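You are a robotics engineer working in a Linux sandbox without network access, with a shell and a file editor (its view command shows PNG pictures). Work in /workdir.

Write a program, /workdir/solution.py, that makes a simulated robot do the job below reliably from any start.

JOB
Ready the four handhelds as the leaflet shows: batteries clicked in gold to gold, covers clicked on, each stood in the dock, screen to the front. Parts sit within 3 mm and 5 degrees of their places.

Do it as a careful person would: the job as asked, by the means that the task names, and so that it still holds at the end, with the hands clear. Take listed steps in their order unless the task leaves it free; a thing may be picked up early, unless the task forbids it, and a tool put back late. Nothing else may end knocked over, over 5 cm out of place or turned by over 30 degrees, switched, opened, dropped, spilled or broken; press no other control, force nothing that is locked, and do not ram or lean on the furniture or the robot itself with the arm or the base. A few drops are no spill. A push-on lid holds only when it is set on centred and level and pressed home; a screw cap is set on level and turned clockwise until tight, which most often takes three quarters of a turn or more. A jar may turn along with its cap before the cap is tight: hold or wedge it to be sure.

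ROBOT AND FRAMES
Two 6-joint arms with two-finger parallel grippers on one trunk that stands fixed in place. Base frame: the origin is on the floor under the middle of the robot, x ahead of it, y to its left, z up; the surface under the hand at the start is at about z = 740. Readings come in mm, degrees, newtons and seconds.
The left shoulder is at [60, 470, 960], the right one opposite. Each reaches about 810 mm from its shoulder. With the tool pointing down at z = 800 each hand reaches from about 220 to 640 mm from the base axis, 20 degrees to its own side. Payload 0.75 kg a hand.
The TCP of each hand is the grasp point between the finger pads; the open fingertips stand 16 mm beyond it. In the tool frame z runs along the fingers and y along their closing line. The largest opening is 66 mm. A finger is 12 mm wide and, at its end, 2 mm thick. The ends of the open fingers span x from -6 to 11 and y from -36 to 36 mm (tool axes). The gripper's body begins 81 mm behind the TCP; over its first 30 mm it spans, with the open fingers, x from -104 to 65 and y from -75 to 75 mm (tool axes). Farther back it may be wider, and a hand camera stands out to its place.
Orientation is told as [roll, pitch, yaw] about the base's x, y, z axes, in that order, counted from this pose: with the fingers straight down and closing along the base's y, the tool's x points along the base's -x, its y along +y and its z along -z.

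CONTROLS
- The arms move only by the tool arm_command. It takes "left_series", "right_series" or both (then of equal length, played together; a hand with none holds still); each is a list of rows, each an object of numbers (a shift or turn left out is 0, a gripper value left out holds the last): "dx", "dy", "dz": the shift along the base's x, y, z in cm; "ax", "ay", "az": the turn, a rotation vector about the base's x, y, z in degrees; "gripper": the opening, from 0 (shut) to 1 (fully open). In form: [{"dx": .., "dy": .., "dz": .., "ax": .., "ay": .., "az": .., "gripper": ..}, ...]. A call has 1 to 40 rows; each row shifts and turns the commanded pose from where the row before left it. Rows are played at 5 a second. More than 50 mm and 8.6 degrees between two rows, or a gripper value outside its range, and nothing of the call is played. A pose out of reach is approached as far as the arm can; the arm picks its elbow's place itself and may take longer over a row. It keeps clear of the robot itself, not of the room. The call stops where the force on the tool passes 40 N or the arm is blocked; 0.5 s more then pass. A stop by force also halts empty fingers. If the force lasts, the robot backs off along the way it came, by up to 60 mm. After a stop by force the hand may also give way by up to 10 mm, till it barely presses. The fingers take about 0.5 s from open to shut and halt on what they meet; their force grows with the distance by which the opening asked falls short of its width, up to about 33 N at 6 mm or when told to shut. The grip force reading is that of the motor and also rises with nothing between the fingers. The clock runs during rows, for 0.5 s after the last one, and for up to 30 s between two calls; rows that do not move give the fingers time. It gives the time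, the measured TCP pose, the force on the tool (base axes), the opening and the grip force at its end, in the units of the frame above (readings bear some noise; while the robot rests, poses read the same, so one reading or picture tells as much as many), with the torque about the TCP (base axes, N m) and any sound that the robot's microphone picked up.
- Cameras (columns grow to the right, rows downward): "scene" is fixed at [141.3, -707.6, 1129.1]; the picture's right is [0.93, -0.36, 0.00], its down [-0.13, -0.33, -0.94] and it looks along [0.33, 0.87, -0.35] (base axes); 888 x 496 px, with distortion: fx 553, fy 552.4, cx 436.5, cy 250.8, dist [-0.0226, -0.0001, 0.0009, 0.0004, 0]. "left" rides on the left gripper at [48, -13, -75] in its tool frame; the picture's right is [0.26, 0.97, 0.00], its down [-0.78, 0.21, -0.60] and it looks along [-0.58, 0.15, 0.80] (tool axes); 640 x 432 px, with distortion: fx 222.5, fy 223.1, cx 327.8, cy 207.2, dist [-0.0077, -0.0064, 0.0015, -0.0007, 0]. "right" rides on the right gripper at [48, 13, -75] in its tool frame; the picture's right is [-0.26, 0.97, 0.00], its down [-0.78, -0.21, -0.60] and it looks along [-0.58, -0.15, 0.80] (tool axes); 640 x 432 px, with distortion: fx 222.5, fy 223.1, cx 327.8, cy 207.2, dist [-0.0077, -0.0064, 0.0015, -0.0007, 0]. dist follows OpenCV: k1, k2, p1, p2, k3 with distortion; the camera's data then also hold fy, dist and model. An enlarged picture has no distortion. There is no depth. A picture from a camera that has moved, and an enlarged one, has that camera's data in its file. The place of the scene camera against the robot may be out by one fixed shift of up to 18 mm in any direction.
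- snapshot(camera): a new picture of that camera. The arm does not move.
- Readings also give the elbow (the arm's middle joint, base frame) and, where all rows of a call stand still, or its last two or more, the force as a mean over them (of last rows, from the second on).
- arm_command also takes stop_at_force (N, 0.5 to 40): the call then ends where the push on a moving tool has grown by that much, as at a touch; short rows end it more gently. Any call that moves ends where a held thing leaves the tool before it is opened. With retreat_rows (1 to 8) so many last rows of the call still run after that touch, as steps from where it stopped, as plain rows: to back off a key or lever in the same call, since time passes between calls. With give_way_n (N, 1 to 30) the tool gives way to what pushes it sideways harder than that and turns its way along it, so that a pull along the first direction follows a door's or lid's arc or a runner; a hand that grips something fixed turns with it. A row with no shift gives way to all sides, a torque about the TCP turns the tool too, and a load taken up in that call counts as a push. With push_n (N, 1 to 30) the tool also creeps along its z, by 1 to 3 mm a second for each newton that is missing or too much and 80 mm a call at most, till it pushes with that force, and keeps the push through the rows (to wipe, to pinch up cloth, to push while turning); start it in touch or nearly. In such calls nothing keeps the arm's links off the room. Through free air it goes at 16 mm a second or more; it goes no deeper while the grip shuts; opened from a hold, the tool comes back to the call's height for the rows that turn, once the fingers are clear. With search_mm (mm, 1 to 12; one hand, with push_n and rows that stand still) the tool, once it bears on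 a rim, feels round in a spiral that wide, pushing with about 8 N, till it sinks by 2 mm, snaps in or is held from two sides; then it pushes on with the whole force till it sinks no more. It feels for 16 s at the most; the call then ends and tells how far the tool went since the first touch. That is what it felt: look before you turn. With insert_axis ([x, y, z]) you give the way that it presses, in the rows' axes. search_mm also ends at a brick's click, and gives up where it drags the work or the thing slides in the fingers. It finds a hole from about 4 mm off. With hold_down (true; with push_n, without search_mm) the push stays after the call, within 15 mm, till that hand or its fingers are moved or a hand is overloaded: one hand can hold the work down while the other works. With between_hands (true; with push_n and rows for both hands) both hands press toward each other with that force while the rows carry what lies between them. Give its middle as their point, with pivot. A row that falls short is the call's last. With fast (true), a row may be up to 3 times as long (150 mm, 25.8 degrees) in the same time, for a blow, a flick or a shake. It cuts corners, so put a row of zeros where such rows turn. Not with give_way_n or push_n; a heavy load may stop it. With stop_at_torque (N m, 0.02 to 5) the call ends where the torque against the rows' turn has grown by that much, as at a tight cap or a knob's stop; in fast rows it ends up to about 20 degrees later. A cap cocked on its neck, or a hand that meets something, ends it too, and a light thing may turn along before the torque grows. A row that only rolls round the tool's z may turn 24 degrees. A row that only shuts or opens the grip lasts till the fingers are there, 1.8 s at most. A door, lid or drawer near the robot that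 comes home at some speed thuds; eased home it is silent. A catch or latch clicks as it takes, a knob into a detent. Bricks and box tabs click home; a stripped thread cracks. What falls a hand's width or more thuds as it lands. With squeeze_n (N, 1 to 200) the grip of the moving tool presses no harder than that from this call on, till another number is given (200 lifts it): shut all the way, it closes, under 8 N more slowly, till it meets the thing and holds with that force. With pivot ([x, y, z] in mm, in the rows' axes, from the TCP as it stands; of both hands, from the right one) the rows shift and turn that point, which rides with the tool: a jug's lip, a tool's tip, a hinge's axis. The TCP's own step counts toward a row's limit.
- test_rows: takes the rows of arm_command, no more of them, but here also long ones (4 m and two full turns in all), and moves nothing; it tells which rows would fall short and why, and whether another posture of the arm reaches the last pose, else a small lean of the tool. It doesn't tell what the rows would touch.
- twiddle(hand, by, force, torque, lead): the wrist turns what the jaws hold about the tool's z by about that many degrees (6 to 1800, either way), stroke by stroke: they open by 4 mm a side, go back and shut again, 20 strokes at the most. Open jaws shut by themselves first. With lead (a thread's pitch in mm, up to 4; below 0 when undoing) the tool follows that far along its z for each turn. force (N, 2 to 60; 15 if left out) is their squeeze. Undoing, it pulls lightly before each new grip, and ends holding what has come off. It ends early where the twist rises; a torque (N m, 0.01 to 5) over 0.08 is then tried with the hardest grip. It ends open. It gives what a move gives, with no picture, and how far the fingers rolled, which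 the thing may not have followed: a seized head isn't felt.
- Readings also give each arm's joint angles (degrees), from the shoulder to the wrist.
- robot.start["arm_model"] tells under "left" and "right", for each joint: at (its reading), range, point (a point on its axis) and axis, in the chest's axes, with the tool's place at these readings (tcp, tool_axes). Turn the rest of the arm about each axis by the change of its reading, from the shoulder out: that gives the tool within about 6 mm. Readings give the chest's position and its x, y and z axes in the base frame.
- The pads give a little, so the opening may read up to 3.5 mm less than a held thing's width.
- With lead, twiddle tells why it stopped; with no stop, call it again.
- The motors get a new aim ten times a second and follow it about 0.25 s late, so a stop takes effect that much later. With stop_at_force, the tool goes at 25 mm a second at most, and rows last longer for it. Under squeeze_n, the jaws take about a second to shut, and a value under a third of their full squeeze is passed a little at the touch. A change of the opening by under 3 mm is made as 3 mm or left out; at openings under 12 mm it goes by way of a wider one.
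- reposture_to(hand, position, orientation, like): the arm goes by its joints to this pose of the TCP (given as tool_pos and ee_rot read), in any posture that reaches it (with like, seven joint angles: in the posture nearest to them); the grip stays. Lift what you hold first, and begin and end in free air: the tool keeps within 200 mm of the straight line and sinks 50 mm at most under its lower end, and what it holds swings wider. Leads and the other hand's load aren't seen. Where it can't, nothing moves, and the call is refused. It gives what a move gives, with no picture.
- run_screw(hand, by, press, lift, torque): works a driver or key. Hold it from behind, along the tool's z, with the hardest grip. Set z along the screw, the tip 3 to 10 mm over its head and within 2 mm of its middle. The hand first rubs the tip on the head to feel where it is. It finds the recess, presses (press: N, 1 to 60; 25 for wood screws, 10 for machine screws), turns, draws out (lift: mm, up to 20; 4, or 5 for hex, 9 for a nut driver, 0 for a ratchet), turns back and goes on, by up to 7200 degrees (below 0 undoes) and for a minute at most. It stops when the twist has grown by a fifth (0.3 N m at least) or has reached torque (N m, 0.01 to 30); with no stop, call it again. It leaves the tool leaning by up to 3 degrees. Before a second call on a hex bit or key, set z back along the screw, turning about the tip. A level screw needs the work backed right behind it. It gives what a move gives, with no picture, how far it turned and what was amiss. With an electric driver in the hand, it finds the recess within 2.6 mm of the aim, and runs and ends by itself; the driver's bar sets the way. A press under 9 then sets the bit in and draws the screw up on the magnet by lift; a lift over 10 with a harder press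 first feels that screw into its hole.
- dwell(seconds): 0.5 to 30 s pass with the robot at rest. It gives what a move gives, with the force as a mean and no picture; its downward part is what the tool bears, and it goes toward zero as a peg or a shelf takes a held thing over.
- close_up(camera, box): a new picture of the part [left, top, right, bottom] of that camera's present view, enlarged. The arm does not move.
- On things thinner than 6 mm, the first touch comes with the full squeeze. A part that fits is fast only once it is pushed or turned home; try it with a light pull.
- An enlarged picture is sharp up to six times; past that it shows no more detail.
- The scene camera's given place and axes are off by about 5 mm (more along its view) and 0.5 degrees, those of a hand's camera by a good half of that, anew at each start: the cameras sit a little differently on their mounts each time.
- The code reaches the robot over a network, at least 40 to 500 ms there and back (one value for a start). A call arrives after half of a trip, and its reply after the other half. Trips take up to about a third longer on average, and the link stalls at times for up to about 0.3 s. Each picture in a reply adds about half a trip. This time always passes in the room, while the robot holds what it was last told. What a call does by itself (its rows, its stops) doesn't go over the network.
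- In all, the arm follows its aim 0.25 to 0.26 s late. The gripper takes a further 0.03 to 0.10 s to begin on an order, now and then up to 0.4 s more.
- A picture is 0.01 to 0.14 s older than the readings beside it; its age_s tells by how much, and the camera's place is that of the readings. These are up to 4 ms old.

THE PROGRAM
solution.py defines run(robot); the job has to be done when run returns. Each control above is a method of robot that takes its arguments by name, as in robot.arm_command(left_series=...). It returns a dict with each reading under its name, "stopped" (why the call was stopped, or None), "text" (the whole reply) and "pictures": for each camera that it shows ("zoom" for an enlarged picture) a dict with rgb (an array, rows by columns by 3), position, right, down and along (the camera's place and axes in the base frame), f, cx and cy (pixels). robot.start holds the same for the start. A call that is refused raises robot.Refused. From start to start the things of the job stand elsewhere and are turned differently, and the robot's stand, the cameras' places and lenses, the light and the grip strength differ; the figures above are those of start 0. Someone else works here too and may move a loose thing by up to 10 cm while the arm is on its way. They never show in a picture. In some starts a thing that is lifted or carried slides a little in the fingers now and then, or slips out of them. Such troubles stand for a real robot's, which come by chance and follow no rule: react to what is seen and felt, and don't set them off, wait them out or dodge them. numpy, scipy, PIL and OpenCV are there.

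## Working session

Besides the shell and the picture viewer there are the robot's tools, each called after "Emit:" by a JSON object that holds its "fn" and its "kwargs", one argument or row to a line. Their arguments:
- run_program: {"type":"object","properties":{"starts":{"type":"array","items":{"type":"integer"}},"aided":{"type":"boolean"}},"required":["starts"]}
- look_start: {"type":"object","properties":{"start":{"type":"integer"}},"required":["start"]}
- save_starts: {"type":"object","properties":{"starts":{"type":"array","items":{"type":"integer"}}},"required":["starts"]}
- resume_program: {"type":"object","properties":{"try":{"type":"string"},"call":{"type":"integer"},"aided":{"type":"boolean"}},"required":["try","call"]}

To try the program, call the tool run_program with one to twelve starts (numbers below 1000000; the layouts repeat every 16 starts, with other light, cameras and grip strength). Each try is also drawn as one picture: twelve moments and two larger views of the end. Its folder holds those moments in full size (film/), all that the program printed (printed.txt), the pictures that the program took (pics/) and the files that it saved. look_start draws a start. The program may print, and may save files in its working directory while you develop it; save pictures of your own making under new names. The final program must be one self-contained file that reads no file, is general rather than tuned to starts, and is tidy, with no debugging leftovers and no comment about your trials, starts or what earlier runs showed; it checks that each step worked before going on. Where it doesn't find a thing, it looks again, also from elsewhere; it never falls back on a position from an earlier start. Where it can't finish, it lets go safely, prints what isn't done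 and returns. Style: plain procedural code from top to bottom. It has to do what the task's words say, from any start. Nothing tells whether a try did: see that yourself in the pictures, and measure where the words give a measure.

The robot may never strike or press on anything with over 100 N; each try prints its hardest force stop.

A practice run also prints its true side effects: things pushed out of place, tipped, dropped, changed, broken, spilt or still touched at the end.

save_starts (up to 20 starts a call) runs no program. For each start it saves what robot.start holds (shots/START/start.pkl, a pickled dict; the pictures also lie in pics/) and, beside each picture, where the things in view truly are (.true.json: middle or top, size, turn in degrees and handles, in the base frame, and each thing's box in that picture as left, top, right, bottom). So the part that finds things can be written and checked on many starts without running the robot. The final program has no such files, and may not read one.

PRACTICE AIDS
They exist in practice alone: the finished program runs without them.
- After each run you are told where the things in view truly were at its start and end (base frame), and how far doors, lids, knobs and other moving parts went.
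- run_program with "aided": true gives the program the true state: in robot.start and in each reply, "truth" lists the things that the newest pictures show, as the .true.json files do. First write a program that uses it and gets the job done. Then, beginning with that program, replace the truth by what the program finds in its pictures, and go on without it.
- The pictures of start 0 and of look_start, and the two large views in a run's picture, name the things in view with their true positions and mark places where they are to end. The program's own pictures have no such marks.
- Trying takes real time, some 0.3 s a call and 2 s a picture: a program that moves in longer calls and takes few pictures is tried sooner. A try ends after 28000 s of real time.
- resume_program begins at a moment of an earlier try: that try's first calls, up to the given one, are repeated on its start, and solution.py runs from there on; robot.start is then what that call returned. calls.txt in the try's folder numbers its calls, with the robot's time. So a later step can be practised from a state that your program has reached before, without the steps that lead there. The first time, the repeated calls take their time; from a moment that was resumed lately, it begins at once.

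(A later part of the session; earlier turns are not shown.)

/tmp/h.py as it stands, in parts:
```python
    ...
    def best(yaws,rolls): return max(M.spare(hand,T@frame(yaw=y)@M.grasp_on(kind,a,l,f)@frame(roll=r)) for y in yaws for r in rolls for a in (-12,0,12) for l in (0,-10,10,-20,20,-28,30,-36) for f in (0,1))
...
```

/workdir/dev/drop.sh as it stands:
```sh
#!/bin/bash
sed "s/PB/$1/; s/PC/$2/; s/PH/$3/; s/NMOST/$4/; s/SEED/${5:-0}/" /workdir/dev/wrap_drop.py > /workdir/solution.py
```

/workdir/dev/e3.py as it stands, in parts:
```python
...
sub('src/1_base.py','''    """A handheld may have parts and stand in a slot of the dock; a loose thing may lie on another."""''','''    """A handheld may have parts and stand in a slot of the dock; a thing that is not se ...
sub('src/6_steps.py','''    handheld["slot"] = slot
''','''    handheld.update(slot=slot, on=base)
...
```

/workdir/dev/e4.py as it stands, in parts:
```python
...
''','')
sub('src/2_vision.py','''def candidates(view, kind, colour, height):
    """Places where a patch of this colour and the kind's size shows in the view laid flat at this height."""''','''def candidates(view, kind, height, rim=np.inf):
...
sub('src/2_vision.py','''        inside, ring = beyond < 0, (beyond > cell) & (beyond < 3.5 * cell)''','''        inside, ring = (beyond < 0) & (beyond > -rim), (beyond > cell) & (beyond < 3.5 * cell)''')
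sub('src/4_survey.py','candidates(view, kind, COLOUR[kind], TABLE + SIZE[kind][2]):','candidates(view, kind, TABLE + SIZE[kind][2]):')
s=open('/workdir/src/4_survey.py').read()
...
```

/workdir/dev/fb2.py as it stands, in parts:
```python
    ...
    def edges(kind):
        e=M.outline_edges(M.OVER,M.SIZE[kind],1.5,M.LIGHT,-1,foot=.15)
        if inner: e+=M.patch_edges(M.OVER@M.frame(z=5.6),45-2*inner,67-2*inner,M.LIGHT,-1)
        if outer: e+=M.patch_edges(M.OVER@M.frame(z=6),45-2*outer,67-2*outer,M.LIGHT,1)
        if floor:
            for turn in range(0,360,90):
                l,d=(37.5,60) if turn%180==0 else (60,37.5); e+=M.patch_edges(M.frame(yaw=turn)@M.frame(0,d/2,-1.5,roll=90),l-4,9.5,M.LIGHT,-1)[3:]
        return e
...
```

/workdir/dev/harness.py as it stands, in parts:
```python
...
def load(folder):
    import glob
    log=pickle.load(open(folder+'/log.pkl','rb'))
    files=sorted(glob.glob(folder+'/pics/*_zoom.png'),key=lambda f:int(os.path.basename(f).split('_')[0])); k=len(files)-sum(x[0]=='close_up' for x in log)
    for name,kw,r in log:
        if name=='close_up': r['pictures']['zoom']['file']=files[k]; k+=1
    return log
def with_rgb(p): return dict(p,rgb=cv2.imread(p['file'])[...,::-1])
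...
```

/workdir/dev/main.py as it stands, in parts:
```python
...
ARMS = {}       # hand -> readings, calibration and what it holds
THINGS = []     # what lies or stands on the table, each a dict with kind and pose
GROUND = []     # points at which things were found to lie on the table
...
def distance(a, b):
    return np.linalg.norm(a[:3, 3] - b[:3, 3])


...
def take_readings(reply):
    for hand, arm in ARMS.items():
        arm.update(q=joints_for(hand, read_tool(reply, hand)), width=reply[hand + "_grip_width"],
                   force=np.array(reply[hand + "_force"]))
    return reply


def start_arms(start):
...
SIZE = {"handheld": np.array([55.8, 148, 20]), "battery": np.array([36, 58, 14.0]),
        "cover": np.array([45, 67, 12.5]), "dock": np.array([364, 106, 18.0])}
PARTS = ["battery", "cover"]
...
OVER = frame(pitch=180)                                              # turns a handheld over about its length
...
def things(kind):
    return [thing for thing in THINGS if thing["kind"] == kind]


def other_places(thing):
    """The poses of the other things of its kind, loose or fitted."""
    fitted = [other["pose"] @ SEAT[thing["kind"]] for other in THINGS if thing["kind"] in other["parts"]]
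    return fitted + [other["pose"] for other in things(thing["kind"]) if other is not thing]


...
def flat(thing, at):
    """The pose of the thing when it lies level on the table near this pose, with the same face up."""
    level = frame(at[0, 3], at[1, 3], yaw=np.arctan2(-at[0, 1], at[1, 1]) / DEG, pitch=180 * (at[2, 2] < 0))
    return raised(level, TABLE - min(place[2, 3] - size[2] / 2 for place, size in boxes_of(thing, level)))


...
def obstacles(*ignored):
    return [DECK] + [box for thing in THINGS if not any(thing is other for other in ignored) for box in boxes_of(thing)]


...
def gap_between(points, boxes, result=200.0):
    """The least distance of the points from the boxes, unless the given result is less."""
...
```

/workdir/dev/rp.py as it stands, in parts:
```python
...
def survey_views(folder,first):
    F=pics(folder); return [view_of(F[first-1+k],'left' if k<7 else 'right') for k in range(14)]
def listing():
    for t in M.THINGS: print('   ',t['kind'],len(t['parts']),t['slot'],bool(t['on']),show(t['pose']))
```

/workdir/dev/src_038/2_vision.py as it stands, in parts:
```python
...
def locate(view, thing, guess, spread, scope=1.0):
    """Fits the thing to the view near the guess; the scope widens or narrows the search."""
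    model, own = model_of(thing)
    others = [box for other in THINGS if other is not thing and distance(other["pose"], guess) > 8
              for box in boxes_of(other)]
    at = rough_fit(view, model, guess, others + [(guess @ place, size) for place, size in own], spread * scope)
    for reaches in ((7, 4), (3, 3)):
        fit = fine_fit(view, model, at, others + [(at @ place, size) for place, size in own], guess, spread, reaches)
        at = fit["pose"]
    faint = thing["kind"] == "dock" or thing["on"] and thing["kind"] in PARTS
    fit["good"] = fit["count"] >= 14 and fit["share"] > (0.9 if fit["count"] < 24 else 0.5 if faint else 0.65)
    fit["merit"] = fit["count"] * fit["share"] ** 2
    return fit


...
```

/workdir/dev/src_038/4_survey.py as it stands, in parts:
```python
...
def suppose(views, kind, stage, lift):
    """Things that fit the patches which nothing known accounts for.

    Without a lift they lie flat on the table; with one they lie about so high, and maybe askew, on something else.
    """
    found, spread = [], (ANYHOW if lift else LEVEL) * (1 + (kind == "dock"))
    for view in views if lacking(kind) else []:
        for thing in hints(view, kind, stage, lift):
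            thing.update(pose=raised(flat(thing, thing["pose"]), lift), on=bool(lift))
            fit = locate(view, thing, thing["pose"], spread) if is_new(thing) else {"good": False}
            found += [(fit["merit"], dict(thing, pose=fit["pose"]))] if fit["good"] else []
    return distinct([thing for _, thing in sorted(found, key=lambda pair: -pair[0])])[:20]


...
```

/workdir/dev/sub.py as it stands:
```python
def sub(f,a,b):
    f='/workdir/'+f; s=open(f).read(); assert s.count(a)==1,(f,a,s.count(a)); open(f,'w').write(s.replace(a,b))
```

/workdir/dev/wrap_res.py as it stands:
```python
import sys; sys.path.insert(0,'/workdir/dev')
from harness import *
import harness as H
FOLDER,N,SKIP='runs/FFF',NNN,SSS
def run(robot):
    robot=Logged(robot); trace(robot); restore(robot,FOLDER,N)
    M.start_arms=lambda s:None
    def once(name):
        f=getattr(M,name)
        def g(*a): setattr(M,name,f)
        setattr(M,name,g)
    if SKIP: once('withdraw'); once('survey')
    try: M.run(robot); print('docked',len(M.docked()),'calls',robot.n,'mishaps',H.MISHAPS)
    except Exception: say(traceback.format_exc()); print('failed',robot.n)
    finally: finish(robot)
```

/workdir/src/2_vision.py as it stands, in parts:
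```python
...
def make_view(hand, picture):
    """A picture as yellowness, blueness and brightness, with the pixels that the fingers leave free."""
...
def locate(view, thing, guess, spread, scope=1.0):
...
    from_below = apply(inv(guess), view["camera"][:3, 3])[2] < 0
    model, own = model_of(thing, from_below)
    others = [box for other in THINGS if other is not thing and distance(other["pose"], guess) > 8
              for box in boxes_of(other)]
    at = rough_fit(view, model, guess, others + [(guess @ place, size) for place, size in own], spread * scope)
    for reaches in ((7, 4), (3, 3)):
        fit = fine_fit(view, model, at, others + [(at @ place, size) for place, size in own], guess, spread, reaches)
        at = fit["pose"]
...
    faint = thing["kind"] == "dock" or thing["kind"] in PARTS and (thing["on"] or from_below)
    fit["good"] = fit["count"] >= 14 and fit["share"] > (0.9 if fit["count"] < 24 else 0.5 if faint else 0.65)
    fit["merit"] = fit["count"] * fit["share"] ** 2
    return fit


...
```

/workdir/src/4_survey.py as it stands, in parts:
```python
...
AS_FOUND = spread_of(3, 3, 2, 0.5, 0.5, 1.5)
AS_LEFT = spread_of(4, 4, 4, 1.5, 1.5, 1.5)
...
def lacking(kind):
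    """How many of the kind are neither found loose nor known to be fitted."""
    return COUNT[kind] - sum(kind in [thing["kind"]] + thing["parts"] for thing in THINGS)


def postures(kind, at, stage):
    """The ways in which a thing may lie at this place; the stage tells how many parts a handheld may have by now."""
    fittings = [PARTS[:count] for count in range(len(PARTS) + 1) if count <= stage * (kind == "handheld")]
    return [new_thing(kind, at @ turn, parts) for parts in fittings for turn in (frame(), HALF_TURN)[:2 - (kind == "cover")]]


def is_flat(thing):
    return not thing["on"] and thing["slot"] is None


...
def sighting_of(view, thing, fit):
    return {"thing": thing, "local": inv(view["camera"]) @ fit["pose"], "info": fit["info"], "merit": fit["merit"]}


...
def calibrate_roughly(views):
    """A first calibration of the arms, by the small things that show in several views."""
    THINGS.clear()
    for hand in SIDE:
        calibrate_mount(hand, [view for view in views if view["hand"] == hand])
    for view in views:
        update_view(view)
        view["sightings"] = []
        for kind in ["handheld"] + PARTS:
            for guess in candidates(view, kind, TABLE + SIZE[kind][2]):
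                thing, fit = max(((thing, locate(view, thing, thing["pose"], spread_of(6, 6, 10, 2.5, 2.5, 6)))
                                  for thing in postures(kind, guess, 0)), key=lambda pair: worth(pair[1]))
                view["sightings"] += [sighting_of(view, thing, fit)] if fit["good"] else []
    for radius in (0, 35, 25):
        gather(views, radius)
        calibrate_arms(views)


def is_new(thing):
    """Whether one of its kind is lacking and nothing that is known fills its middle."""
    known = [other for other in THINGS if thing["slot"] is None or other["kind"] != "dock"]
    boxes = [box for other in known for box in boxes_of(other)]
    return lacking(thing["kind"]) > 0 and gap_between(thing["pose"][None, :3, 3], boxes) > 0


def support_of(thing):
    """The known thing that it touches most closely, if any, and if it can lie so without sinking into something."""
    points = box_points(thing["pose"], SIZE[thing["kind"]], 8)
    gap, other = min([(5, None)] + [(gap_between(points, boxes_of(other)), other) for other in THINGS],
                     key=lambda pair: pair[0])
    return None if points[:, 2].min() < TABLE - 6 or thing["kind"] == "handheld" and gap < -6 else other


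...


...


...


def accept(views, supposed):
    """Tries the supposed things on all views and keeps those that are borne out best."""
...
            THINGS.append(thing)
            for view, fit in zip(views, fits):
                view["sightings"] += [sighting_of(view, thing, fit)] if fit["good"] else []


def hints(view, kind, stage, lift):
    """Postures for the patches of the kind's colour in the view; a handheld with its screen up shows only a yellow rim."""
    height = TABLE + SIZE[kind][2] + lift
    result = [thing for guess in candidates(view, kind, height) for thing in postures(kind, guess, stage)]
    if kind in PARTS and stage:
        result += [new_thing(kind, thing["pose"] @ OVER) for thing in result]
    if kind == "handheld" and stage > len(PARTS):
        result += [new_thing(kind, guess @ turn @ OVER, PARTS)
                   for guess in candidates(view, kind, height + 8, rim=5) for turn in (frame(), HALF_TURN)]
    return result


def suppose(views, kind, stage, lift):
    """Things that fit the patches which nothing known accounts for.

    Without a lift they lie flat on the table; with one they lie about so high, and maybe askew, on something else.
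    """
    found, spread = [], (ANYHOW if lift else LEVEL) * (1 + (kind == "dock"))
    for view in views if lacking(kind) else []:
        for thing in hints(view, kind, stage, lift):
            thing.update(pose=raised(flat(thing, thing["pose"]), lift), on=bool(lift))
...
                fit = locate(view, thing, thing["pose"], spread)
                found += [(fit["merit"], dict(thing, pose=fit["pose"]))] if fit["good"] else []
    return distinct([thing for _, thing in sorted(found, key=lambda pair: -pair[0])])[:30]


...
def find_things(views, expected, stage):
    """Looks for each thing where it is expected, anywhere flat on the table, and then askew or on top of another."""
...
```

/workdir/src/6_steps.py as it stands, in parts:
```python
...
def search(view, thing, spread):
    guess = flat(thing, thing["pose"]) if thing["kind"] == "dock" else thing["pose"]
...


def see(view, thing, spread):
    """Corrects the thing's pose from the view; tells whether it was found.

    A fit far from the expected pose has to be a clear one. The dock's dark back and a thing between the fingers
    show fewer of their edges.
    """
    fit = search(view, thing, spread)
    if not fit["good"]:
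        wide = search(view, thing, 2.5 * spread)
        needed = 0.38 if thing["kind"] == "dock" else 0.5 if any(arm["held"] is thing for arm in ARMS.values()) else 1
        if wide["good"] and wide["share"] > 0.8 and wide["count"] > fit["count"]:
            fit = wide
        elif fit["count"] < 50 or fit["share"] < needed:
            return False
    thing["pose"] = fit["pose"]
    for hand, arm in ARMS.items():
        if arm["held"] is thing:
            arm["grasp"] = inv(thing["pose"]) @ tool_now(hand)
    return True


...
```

```bash
cd /workdir && python3 - <<'P'
import sys; sys.path.insert(0,'dev')
from sub import sub
sub('src/6_steps.py','''    if any(distance(fit["pose"], place) < 6 for place in other_places(thing)):
        return False
''','')
sub('src/6_steps.py','''    A fit far from the expected pose has to be a clear one, and none may fall on another known thing. The dock's dark
    back and a thing between the fingers show fewer of their edges.''','''    A fit far from the expected pose has to be a clear one. The dock's dark back and a thing between the fingers
    show fewer of their edges.''')
sub('src/2_vision.py','''    faint = thing["kind"]''','''    if any(distance(at, place) < 7 for place in other_places(thing)):
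        fit.update(count=0, share=0.0)
    faint = thing["kind"]''')
sub('src/2_vision.py','''    """Fits the thing to the view near the guess; the scope widens or narrows the search."""''','''    """Fits the thing to the view near the guess, but not onto another of its kind; the scope widens the search."""''')
sub('src/4_survey.py','''    """A first calibration of the arms, by the small things that show in several views."""
''','''    """A first calibration of the arms, by the small things that show in several views."""
    THINGS.clear()
''')
s=open('src/4_survey.py').read()
a=s.index('def accept('); b=s.index('def hints(')
s=s[:a]+'''def try_out(views, thing):
    """The supposed thing as the best view places it, and its fits in all views."""
    fits = [locate(view, thing, thing["pose"], AS_FOUND if is_flat(thing) else AS_LEFT) for view in views]
    at = max(fits, key=worth)["pose"]
    return dict(thing, pose=flat(thing, at) if is_flat(thing) else at, parts=list(thing["parts"])), fits


def evidence(trial):
    return sum(map(worth, trial[1]))


def is_borne_out(thing, fits):
    """One view has to show it clearly and the others must not deny it; a thing in an odd posture needs more."""
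    agreement = sum(fit["count"] for fit in fits) / max(1, sum(fit["sought"] for fit in fits))
    odd = thing["on"] or thing["kind"] in PARTS and thing["pose"][2, 2] < 0
    return (max(map(worth, fits)) > 30 and agreement > (0.64 if odd else 0.45)
            and (not thing["on"] or support_of(thing) and sum(fit["good"] for fit in fits) > 1))


def accept(views, supposed):
    """Tries the supposed things on all views and keeps those that are borne out best."""
    for thing, fits in sorted([try_out(views, thing) for thing in supposed if is_new(thing)], key=evidence, reverse=True):
        if thing["on"] and thing["kind"] in PARTS and is_new(thing) and support_of(thing):
            thing, fits = max((try_out(views, dict(thing, pose=thing["pose"] @ turn @ face))
                               for turn in (frame(), HALF_TURN) for face in (frame(), OVER)), key=evidence)
        if is_new(thing) and is_borne_out(thing, fits):
            thing["on"] = support_of(thing) if thing["on"] else None
            THINGS.append(thing)
            for view, fit in zip(views, fits):
                view["sightings"] += [sighting_of(view, thing, fit)] if fit["good"] else []


'''+s[b:]
open('src/4_survey.py','w').write(s)
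sub('src/4_survey.py','''            fit = locate(view, thing, thing["pose"], spread) if is_new(thing) else {"good": False}
            found += [(fit["merit"], dict(thing, pose=fit["pose"]))] if fit["good"] else []
''','''            may_rest = not lift or gap_between(thing["pose"][None, :3, 3], obstacles()[1:]) < SIZE[kind][1] / 2
            if is_new(thing) and may_rest:
                fit = locate(view, thing, thing["pose"], spread)
                found += [(fit["merit"], dict(thing, pose=fit["pose"]))] if fit["good"] else []
''')
P
python3 dev/build.py; cd dev; cat > r104b.py <<'P'
from rp import *
A,T,G=pickle.load(open('r104.pkl','rb'))
for first in map(int,sys.argv[1:]):
    M.ARMS.update(A); M.THINGS[:]=copy.deepcopy(T); M.GROUND[:]=G; t0=time.process_time()
    V=survey_views('038_start104',first); known=M.things('handheld'); M.find_things(V,list(M.THINGS),3); print(first,time.process_time()-t0); listing()
P
(python3 r104b.py 96 > /tmp/a.txt &  python3 r104b.py 78 196 > /tmp/b.txt; wait); cat /tmp/b.txt /tmp/a.txt | sed 's/  */ /g' | cut -c1-175
cat > agr.py <<'P'
"""agreement of the accepted things in first surveys"""
from harness import *
import glob
for f in sys.argv[1:]:
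    log=load(f); M.ARMS.clear(); M.THINGS.clear(); M.start_arms(log[0][2]); V=[]
    for name,kw,r in log[1:]:
        if 'left_tool_pos' in r: last=r
        if name=='close_up':
            if len(V)==14: break
            M.take_readings(last); V.append(M.make_view(kw['camera'],with_rgb(r['pictures']['zoom'])))
    M.calibrate_roughly(V); out=[]; b0=M.is_borne_out
    def b(t,fits):
        r=b0(t,fits); out.append('%s%s%.2f'%('' if r else 'NO:',t['kind'][0],sum(x['count'] for x in fits)/max(1,sum(x['sought'] for x in fits)))); return r
    M.is_borne_out=b; M.find_things(V,[o for t in M.THINGS for o in M.postures(t['kind'],t['pose'],0)],0); M.is_borne_out=b0
    print(f[-12:],[M.lacking(k) for k in M.COUNT],' '.join(out),flush=True)
P
(python3 agr.py ../runs/037_* > /tmp/a.txt & python3 agr.py ../runs/032_* > /tmp/b.txt; wait); cat /tmp/a.txt /tmp/b.txt
```

```text
1700 lines
78 47.143354475
 dock 0 None False [478.5 -8.8 749. ] [ 0. 0. -94.8]
 handheld 2 None False [299.8 231.7 750. ] [ 0. 0. -96.7]
 handheld 2 None False [316.8 -40.3 750. ] [ 0. 0. -88.2]
 handheld 1 None False [274.7 89.6 750. ] [ 0. 0. -70.]
 handheld 2 None False [ 267.1 -146.7 750. ] [ 0. 0. -86.8]
 cover 0 None True [ 360. -108.4 753.5] [ 179.6 -30.8 -140. ]
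196 54.303832629
 dock 0 None False [481.4 -8.8 749. ] [ 0. 0. -95.9]
 handheld 2 3 False [ 484.2 -142.3 837. ] [104.3 -0.1 84.5]
 handheld 2 0 False [511. 124. 837.9] [104.8 0.5 83.4]
 handheld 1 None False [274.5 89.4 750. ] [ 0. 0. -70.]
 handheld 1 None False [454.7 240.2 750. ] [ 0. 0. -77.8]
 cover 0 None False [ 359.3 -108.2 746.2] [-180. 0. -144.7]
96 81.67757571499999
 dock 0 None False [481.5 -8.9 749. ] [ 0. 0. -95.8]
 handheld 2 None False [299.5 231.6 750. ] [ 0. 0. -96.7]
 handheld 1 None False [274.6 89.3 750. ] [ 0. 0. -70.]
 handheld 2 None False [ 267.4 -147. 750. ] [ 0. 0. -86.8]
 handheld 1 None True [431.9 248.2 761.3] [ -9.5 -0. -87.5]
 cover 0 None True [ 361. -108.8 752.2] [-179.5 30.6 39.9]
 cover 0 None True [492.4 212. 756.9] [ -0.9 38. -69.1]
/037_start16 [0, 0, 0, 0] d0.80 h0.93 h0.88 h0.90 h0.87 b0.80 b0.84 b0.78 b0.68 c0.95 c0.79 c0.72 c0.53
/037_start18 [0, 0, 0, 0] d0.73 h0.97 h0.91 h0.91 h0.90 b0.90 b0.87 b0.92 b0.87 c0.93 c0.98 c0.93 c0.91
/037_start20 [0, 0, 0, 0] d0.68 h0.94 h0.90 h0.90 h0.93 b0.81 b0.86 b0.82 b0.85 c0.94 c0.93 c0.94 c0.98
/037_start21 [0, 0, 0, 0] d0.64 h0.88 h0.93 h0.89 h0.87 b0.81 b0.80 b0.74 b0.71 c0.85 c0.85 c0.83 c0.88
/037_start28 [0, 0, 0, 0] d0.66 h0.89 h0.88 h0.86 h0.90 b0.82 b0.64 b0.64 b0.79 c0.87 c0.85 c0.67 c0.60
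/037_start29 [0, 0, 0, 0] d0.66 h0.92 h0.89 h0.91 h0.92 b0.84 b0.81 b0.80 b0.71 c0.85 c0.82 c0.62 c0.51
s/032_start0 [0, 0, 0, 0] d0.70 h0.91 h0.87 h0.90 h0.89 b0.76 b0.81 b0.67 b0.56 c0.85 c0.93 c0.87 c0.64
/032_start10 [0, 0, 0, 0] d0.71 h0.97 h0.96 h0.90 h0.90 b0.87 b0.87 b0.83 b0.70 c0.99 c0.94 c0.87 c0.73
/032_start12 [0, 0, 0, 0] d0.66 h0.91 h0.91 h0.88 h0.92 b0.63 b0.66 b0.67 b0.74 c0.94 c0.87 c0.69 c0.74
/032_start13 [0, 0, 0, 0] d0.64 h0.96 h0.96 h0.91 h0.92 b0.83 b0.80 b0.78 b0.72 c0.92 c0.91 c0.80 c0.69
s/032_start8 [0, 0, 0, 0] d0.75 h0.91 h0.93 h0.89 h0.90 b0.77 b0.72 b0.64 b0.67 c0.91 c0.95 c1.00 c0.86
s/032_start9 [0, 0, 0, 0] d0.71 h0.95 h0.91 h0.92 h0.87 b0.87 b0.87 b0.82 b0.88 c0.94 c0.95 c0.78 c0.69
```

```bash
cd /workdir && python3 - <<'P'
import sys; sys.path.insert(0,'dev')
from sub import sub
sub('src/4_survey.py','''    """One view has to show it clearly and the others must not deny it; a thing in an odd posture needs more."""
    agreement = sum(fit["count"] for fit in fits) / max(1, sum(fit["sought"] for fit in fits))
''','''    """One view has to show it clearly and the next best must not deny it; a thing in an odd posture needs more."""
    best = sorted(fits, key=lambda fit: -fit["count"])[:3]
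    agreement = sum(fit["count"] for fit in best) / max(1, sum(fit["sought"] for fit in best))
''')
sub('src/4_survey.py','(0.64 if odd else 0.45)','(0.68 if odd else 0.5)')
sub('dev/agr.py',"""r=b0(t,fits); out""","""r=b0(t,fits); fits=sorted(fits,key=lambda f:-f['count'])[:3]; out""")
P
python3 dev/build.py; cd dev; (python3 agr.py ../runs/037_* > /tmp/a.txt & python3 agr.py ../runs/032_* > /tmp/b.txt; wait); cat /tmp/a.txt /tmp/b.txt;  (python3 r104b.py 96 > /tmp/a.txt &  python3 r104b.py 78 196 > /tmp/b.txt; wait); cat /tmp/b.txt /tmp/a.txt | sed 's/  */ /g' | grep -v "dock\|handheld 2"
```

```text
1701 lines
/037_start16 [0, 0, 0, 0] d0.83 h0.91 h0.89 h0.93 h0.88 b0.93 b0.84 b0.78 b0.77 c0.98 c0.82 c0.85 c0.57
/037_start18 [0, 0, 0, 0] d0.75 h0.98 h0.91 h0.92 h0.88 b0.92 b0.92 b0.94 b0.90 c0.96 c0.99 c1.00 c0.97
/037_start20 [0, 0, 0, 0] d0.73 h0.94 h0.87 h0.88 h0.93 b0.84 b0.89 b0.87 b0.85 c0.98 c0.98 c0.97 c1.00
/037_start21 [0, 0, 0, 0] d0.65 h0.88 h0.94 h0.86 h0.86 b0.88 b0.79 b0.78 b0.73 c0.95 c0.97 c0.90 c0.90
/037_start28 [0, 0, 0, 0] d0.65 h0.89 h0.89 h0.87 h0.98 b0.83 b0.77 b0.69 b0.79 c0.89 c0.99 c0.67 c0.66
/037_start29 [0, 0, 0, 0] d0.65 h0.93 h0.86 h0.97 h0.90 b0.88 b0.91 b0.92 b0.80 c0.96 c0.91 c0.70 c0.61
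s/032_start0 [0, 0, 0, 0] d0.72 h0.91 h0.86 h0.94 h0.87 b0.81 b0.81 b0.67 b0.65 c0.95 c0.90 c0.92 c0.73
/032_start10 [0, 0, 0, 0] d0.77 h0.99 h0.99 h0.89 h0.92 b0.89 b0.87 b0.87 b0.68 c0.99 c0.94 c0.91 c0.82
/032_start12 [0, 0, 0, 0] d0.65 h0.94 h0.91 h0.89 h0.92 b0.71 b0.69 b0.73 b0.74 c1.00 c1.00 c0.77 c0.75
/032_start13 [0, 0, 0, 0] d0.64 h0.96 h0.94 h0.88 h0.96 b0.91 b0.90 b0.81 b0.79 c1.00 c0.98 c0.88 c0.81
s/032_start8 [0, 0, 0, 0] d0.79 h0.90 h0.93 h0.91 h0.89 b0.80 b0.67 b0.70 b0.69 c0.99 c1.00 c1.00 c1.00
s/032_start9 [0, 0, 0, 0] d0.74 h0.94 h0.95 h0.90 h0.87 b0.91 b0.87 b0.93 b0.90 c0.99 c0.94 c0.92 c0.73
78 44.730184949
 handheld 1 None False [274.7 89.6 750. ] [ 0. 0. -70.]
 cover 0 None True [ 360. -108.4 753.5] [ 179.6 -30.8 -140. ]
196 50.223543608
 handheld 1 None False [274.5 89.4 750. ] [ 0. 0. -70.]
 handheld 1 None False [454.7 240.2 750. ] [ 0. 0. -77.8]
 cover 0 None False [ 359.3 -108.2 746.2] [-180. 0. -144.7]
96 78.334898161
 handheld 1 None False [274.6 89.3 750. ] [ 0. 0. -70.]
 handheld 1 None True [431.9 248.2 761.3] [ -9.5 -0. -87.5]
 cover 0 None True [ 361. -108.8 752.2] [-179.5 30.6 39.9]
 cover 0 None True [492.4 212. 756.9] [ -0.9 38. -69.1]
```

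```bash
cd /workdir && sed -i 's/(0.68 if odd else 0.5)/(0.68 if odd else 0.45)/' src/4_survey.py && python3 dev/build.py && dev/drop.sh 0.45 0.5 0.25 7 && python3 -c "import solution"
```

```text
1701 lines
```

Emit:
{"fn": "run_program", "kwargs": {
  "starts": [193,195,198,200,203,208],
  "aided": true
}}

```text
start 193: the program ran to its end; ended at 9003 s after 4495 calls; force stops 0; side effects: none; picture: runs/041_start193/film.png
truly, at the start (base frame, mm): charging dock middle [492.0, -13.0, 771.0], turned -98.0 degrees; handheld middle [283.0, 168.0, 750.0], turned -82.0 degrees; handheld middle [268.0, 69.0, 750.0], turned -97.0 degrees; handheld middle [267.0, -26.0, 750.0], turned -99.0 degrees; handheld middle [310.0, -139.0, 750.0], turned -91.0 degrees; battery middle [468.0, 310.0, 747.0], turned -147.0 degrees; battery cover middle [229.0, -252.0, 746.0], turned -73.0 degrees; battery middle [244.0, 254.0, 747.0], turned 115.0 degrees; battery cover middle [252.0, -338.0, 746.0], turned -74.0 degrees; battery middle [284.0, 331.0, 747.0], turned 124.0 degrees; battery cover middle [348.0, -226.0, 746.0], turned -89.0 degrees; battery middle [274.0, 429.0, 747.0], turned -49.0 degrees; battery cover middle [487.0, -328.0, 746.0], turned 40.0 degrees; leaflet middle [731.0, 87.0, 873.0], turned -78.0 degrees
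truly, at the end (base frame, mm): charging dock middle [492.0, -13.0, 771.0], turned -98.0 degrees; handheld middle [489.0, -146.0, 838.0], turned 82.0 degrees; handheld middle [268.0, 67.0, 750.0], turned -97.0 degrees; handheld middle [524.0, 116.0, 838.0], turned 82.0 degrees; handheld middle [310.0, -139.0, 750.0], turned -91.0 degrees; battery middle [538.0, 114.0, 841.0], turned 82.0 degrees; battery cover middle [506.0, -148.0, 840.0], turned -98.0 degrees; battery middle [502.0, -148.0, 841.0], turned 82.0 degrees; battery cover middle [297.0, -206.0, 746.0], turned 106.0 degrees; battery middle [279.0, 86.0, 791.0], turned -112.0 degrees; battery cover middle [273.0, 66.0, 766.0], turned 84.0 degrees; battery middle [273.0, 66.0, 762.0], turned -96.0 degrees; battery cover middle [542.0, 114.0, 840.0], turned 82.0 degrees
docked 2 calls 4495 drops 6 mishaps ['390:the left hand was stopped: stopped in row 11 (left hand): the held thing left the tool; the commanded pose is now the measured one.', '1244:the battery is not where it was.', '1341:the battery is not where it was.', '1438:the battery is not where it was.', '1545:the handheld is not where it was.', '1643:the battery is not where it was.', '1740:the battery is not where it was.', '1837:the battery is not where it was.', '1934:the battery is not where it was.', '2031:the battery is not where it was.', '2128:the battery is not where it was.', '2235:the handheld is not where it was.', '2333:the battery is not where it was.', '2430:the battery is not where it was.', '2527:the battery is not where it was.', '2633:the handheld is not where it was.', '2740:the handheld is not where it was.', '2838:the battery is not where it was.', '2935:the battery is not where it was.', '3032:the battery is not where it was.',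 '3129:the battery is not where it was.', '3235:the handheld is not where it was.', '3343:the handheld is not where it was.', '3450:the handheld is not where it was.', '3558:the handheld is not where it was.', '3665:the handheld is not where it was.', '3773:the handheld is not where it was.', '3880:the handheld is not where it was.', '3978:the battery is not where it was.', '4075:the battery is not where it was.', '4181:the handheld is not where it was.', '4289:the handheld is not where it was.', '4387:the battery is not where it was.', '4493:the handheld is not where it was.']

start 195: the program ran to its end; ended at 2478 s after 1528 calls; force stops 0; side effects: none; picture: runs/041_start195/film.png
truly, at the start (base frame, mm): charging dock middle [534.0, -3.0, 771.0], turned -93.0 degrees; handheld middle [306.0, 141.0, 750.0], turned -61.0 degrees; handheld middle [339.0, 21.0, 750.0], turned -96.0 degrees; handheld middle [322.0, -69.0, 750.0], turned -87.0 degrees; handheld middle [354.0, -158.0, 750.0], turned 87.0 degrees; battery middle [283.0, 270.0, 747.0], turned 81.0 degrees; battery cover middle [269.0, -293.0, 746.0], turned 106.0 degrees; battery middle [345.0, 492.0, 747.0], turned -159.0 degrees; battery cover middle [340.0, -395.0, 746.0], turned -75.0 degrees; battery middle [559.0, 463.0, 747.0], turned 93.0 degrees; battery cover middle [522.0, -251.0, 746.0], turned -77.0 degrees; battery middle [429.0, 273.0, 747.0], turned 137.0 degrees; battery cover middle [431.0, -325.0, 746.0], turned -84.0 degrees
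truly, at the end (base frame, mm): charging dock middle [534.0, -3.0, 771.0], turned -93.0 degrees; handheld middle [541.0, -137.0, 838.0], turned 87.0 degrees; handheld middle [547.0, -49.0, 838.0], turned 87.0 degrees; handheld middle [552.0, 40.0, 838.0], turned 87.0 degrees; handheld middle [557.0, 128.0, 838.0], turned 87.0 degrees; battery middle [555.0, -138.0, 841.0], turned 87.0 degrees; battery cover middle [564.0, -50.0, 840.0], turned 87.0 degrees; battery middle [565.0, 39.0, 841.0], turned 87.0 degrees; battery cover middle [559.0, -138.0, 840.0], turned -93.0 degrees; battery middle [570.0, 127.0, 841.0], turned 87.0 degrees; battery cover middle [569.0, 39.0, 840.0], turned -93.0 degrees; battery middle [560.0, -49.0, 841.0], turned 87.0 degrees; battery cover middle [575.0, 127.0, 840.0], turned -93.0 degrees
docked 4 calls 1528 drops 7 mishaps []

start 198: the program ran to its end; ended at 2357 s after 1517 calls; force stops 0; side effects: none; picture: runs/041_start198/film.png
truly, at the start (base frame, mm): charging dock middle [544.0, 43.0, 771.0], turned -103.0 degrees; handheld middle [329.0, 202.0, 750.0], turned -112.0 degrees; handheld middle [305.0, 56.0, 750.0], turned -89.0 degrees; handheld middle [348.0, -35.0, 750.0], turned -91.0 degrees; handheld middle [346.0, -112.0, 750.0], turned -91.0 degrees; battery middle [256.0, 326.0, 747.0], turned 13.0 degrees; battery cover middle [283.0, -225.0, 746.0], turned 94.0 degrees; battery middle [421.0, 497.0, 747.0], turned -75.0 degrees; battery cover middle [312.0, -324.0, 746.0], turned -75.0 degrees; battery middle [633.0, 302.0, 747.0], turned 84.0 degrees; battery cover middle [377.0, -218.0, 746.0], turned -94.0 degrees; battery middle [369.0, 329.0, 747.0], turned -180.0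 degrees; battery cover middle [478.0, -209.0, 746.0], turned -56.0 degrees
truly, at the end (base frame, mm): charging dock middle [544.0, 43.0, 771.0], turned -103.0 degrees; handheld middle [529.0, -89.0, 838.0], turned 77.0 degrees; handheld middle [305.0, 57.0, 750.0], turned -89.0 degrees; handheld middle [349.0, -35.0, 750.0], turned -91.0 degrees; handheld middle [346.0, -112.0, 750.0], turned -91.0 degrees; battery middle [355.0, -35.0, 762.0], turned -91.0 degrees; battery cover middle [546.0, -93.0, 840.0], turned 77.0 degrees; battery middle [542.0, -92.0, 841.0], turned 77.0 degrees; battery cover middle [372.0, -185.0, 759.0], turned -136.0 degrees; battery middle [332.0, 13.0, 756.0], turned -89.0 degrees; battery cover middle [377.0, -165.0, 746.0], turned -88.0 degrees; battery middle [311.0, 57.0, 762.0], turned -89.0 degrees; battery cover middle [355.0, -35.0, 766.0], turned 89.0 degrees
docked 1 calls 1517 drops 7 mishaps ['69:the left hand was stopped: stopped in row 3 (left hand): the held thing left the tool; the commanded pose is now the measured one.', '249:the battery is not where it was.', '473:the battery is not where it was.', '617:the battery is not where it was.', '1116:the cover is not where it was.']

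start 200: the program ran to its end; ended at 2872 s after 1870 calls; force stops 0; side effects: none; picture: runs/041_start200/film.png
truly, at the start (base frame, mm): charging dock middle [475.0, -6.0, 771.0], turned -95.0 degrees; handheld middle [299.0, 232.0, 750.0], turned -97.0 degrees; handheld middle [272.0, 91.0, 750.0], turned -70.0 degrees; handheld middle [312.0, -35.0, 750.0], turned -88.0 degrees; handheld middle [264.0, -143.0, 750.0], turned -87.0 degrees; battery middle [316.0, 324.0, 747.0], turned -142.0 degrees; battery cover middle [242.0, -241.0, 746.0], turned -91.0 degrees; battery middle [205.0, 376.0, 747.0], turned 37.0 degrees; battery cover middle [265.0, -356.0, 746.0], turned -100.0 degrees; battery middle [516.0, 252.0, 747.0], turned -174.0 degrees; battery cover middle [416.0, -252.0, 746.0], turned -101.0 degrees; battery middle [409.0, 533.0, 747.0], turned 56.0 degrees; battery cover middle [391.0, -364.0, 746.0], turned -114.0 degrees; leaflet middle [704.0, 92.0, 873.0], turned -84.0 degrees
truly, at the end (base frame, mm): charging dock middle [475.0, -6.0, 771.0], turned -95.0 degrees; handheld middle [478.0, -139.0, 838.0], turned 85.0 degrees; handheld middle [486.0, -52.0, 838.0], turned 85.0 degrees; handheld middle [311.0, -39.0, 750.0], turned -88.0 degrees; handheld middle [264.0, -144.0, 750.0], turned -87.0 degrees; battery middle [317.0, -39.0, 762.0], turned -88.0 degrees; battery cover middle [242.0, -241.0, 746.0], turned -91.0 degrees; battery middle [289.0, -86.0, 747.0], turned -86.0 degrees; battery middle [499.0, -53.0, 841.0], turned 85.0 degrees; battery cover middle [495.0, -141.0, 840.0], turned -95.0 degrees; battery middle [491.0, -140.0, 841.0], turned 85.0 degrees; battery cover middle [317.0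, -39.0, 766.0], turned 91.0 degrees
docked 2 calls 1870 drops 7 mishaps ['560:the battery is not where it was.', '913:the battery is not where it was.', '1000:the battery is not where it was.', '1110:the battery is not where it was.']

start 203: the program ran to its end; ended at 2744 s after 1701 calls; force stops 0; side effects: none; picture: runs/041_start203/film.png
truly, at the start (base frame, mm): charging dock middle [539.0, 2.0, 771.0], turned -103.0 degrees; handheld middle [337.0, 159.0, 750.0], turned -91.0 degrees; handheld middle [326.0, 79.0, 750.0], turned -89.0 degrees; handheld middle [305.0, -32.0, 750.0], turned -82.0 degrees; handheld middle [352.0, -118.0, 750.0], turned -90.0 degrees; battery middle [387.0, 519.0, 747.0], turned -71.0 degrees; battery cover middle [307.0, -229.0, 746.0], turned -83.0 degrees; battery middle [359.0, 377.0, 747.0], turned -90.0 degrees; battery cover middle [279.0, -359.0, 746.0], turned -98.0 degrees; battery middle [487.0, 345.0, 747.0], turned 139.0 degrees; battery cover middle [455.0, -252.0, 746.0], turned -78.0 degrees; battery middle [456.0, 261.0, 747.0], turned 25.0 degrees; battery cover middle [371.0, -343.0, 746.0], turned 39.0 degrees
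truly, at the end (base frame, mm): charging dock middle [539.0, 2.0, 771.0], turned -103.0 degrees; handheld middle [525.0, -131.0, 838.0], turned 77.0 degrees; handheld middle [544.0, -45.0, 838.0], turned 77.0 degrees; handheld middle [582.0, 128.0, 838.0], turned 77.0 degrees; handheld middle [354.0, -116.0, 750.0], turned -90.0 degrees; battery middle [367.0, -116.0, 777.0], turned -95.0 degrees; battery cover middle [338.0, -119.0, 773.0], turned -38.0 degrees; battery middle [538.0, -134.0, 841.0], turned 77.0 degrees; battery cover middle [542.0, -135.0, 840.0], turned -103.0 degrees; battery cover middle [599.0, 124.0, 840.0], turned -103.0 degrees; battery middle [595.0, 125.0, 841.0], turned 77.0 degrees; battery cover middle [561.0, -49.0, 840.0], turned 77.0 degrees
docked 3 calls 1701 drops 7 mishaps ['1316:the battery is not where it was.', '1516:the battery does not go into its seat.']

start 208: the program ran to its end; ended at 5255 s after 2550 calls; force stops 0; side effects: none; picture: runs/041_start208/film.png
truly, at the start (base frame, mm): charging dock middle [588.0, 170.0, 771.0], turned 107.0 degrees; handheld middle [389.0, 276.0, 750.0], turned -90.0 degrees; handheld middle [365.0, 189.0, 750.0], turned -98.0 degrees; handheld middle [373.0, 78.0, 750.0], turned -81.0 degrees; handheld middle [351.0, -26.0, 750.0], turned -80.0 degrees; battery middle [681.0, 438.0, 747.0], turned -147.0 degrees; battery cover middle [340.0, -123.0, 746.0], turned 48.0 degrees; battery middle [568.0, 600.0, 747.0], turned 7.0 degrees; battery cover middle [356.0, -265.0, 746.0], turned -53.0 degrees; battery middle [402.0, 398.0, 747.0], turned -84.0 degrees; battery cover middle [504.0, -151.0, 746.0], turned -159.0 degrees; battery middle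 [356.0, 622.0, 747.0], turned 168.0 degrees; battery cover middle [598.0, -190.0, 746.0], turned -91.0 degrees
truly, at the end (base frame, mm): charging dock middle [588.0, 170.0, 771.0], turned 107.0 degrees; handheld middle [390.0, 231.0, 750.0], turned -98.0 degrees; handheld middle [363.0, 178.0, 750.0], turned -97.0 degrees; handheld middle [372.0, 78.0, 750.0], turned -81.0 degrees; handheld middle [352.0, -27.0, 750.0], turned -80.0 degrees; battery middle [358.0, -26.0, 762.0], turned -80.0 degrees; battery cover middle [340.0, -123.0, 746.0], turned 48.0 degrees; battery middle [479.0, 82.0, 758.0], turned -160.0 degrees; battery cover middle [356.0, -265.0, 746.0], turned -53.0 degrees; battery middle [369.0, 177.0, 762.0], turned -98.0 degrees; battery cover middle [504.0, -151.0, 746.0], turned -159.0 degrees; battery middle [396.0, 230.0, 762.0], turned -98.0 degrees; battery cover middle [598.0, -190.0, 746.0], turned -91.0 degrees
docked 0 calls 2550 drops 4 mishaps ['296:the battery is not where it was.', '360:the battery is not where it was.', '411:the battery is not where it was.', '462:the battery is not where it was.', '513:the battery is not where it was.', '564:the battery is not where it was.', '615:the battery is not where it was.', '666:the battery is not where it was.', '717:the battery is not where it was.', '768:the battery is not where it was.', '865:the battery is not where it was.', '916:the battery is not where it was.', '967:the battery is not where it was.', '1018:the battery is not where it was.', '1069:the battery is not where it was.', '1166:the battery is not where it was.', '1234:the left hand did not get hold of the battery.', '1286:the battery is not where it was.', '1337:the battery is not where it was.', '1388:the battery is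 not where it was.', '1485:the battery is not where it was.', '1536:the battery is not where it was.', '1865:the battery is not where it was.', '1916:the battery is not where it was.', '1967:the battery is not where it was.', '2018:the battery is not where it was.', '2069:the battery is not where it was.', '2120:the battery is not where it was.', '2171:the battery is not where it was.', '2222:the battery is not where it was.', '2273:the battery is not where it was.', '2324:the battery is not where it was.', '2375:the battery is not where it was.', '2426:the battery is not where it was.', '2487:the battery is not where it was.', '2548:the battery is not where it was.']
```

```bash
cd /workdir && ls && wc -l src/*.py && ls runs | tail -20 && cat dev/drop.sh && cat dev/res.sh && cat dev/seg.sh
```

```text
dev
old
pics
runs
shots
solution.py
src
start0
  373 src/1_base.py
  262 src/2_vision.py
  249 src/3_motion.py
  223 src/4_survey.py
  263 src/5_plan.py
  330 src/6_steps.py
 1700 total
037_start18
037_start20
037_start21
037_start28
037_start29
038_start102
038_start103
038_start104
038_start107
038_start110
038_start111
038_start97
038_start99
040_start104
041_start193
041_start195
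041_start198
041_start200
041_start203
041_start208
#!/bin/bash
sed "s/PB/$1/; s/PC/$2/; s/PH/$3/; s/NMOST/$4/; s/SEED/${5:-0}/" /workdir/dev/wrap_drop.py > /workdir/solution.py
#!/bin/bash
sed "s/FFF/$1/; s/NNN/$2/; s/SSS/${3:-True}/" /workdir/dev/wrap_res.py > /workdir/solution.py
#!/bin/bash
# seg.sh folder from to [width]
python3 - "$@" <<'P'
import sys,re
f,a,b=sys.argv[1],int(sys.argv[2]),int(sys.argv[3]); w=int(sys.argv[4]) if len(sys.argv)>4 else 190
n=0
for l in open('/workdir/runs/'+f+'/trace.txt'):
    m=re.search(r'(?:[@#]|>> )(\d+)',l)
    if m: n=int(m.group(1))
    if a<=n<=b and "None ['stops so far" not in l:
        l=re.sub(r' +',' ',l.rstrip()).replace("['battery', 'cover']",'BC').replace("['battery']",'B').replace('[ ','[').replace(' ]',']').replace('.0,',',').replace('.0]',']').replace('handheld','hh')
        print(l[:w])
P
```

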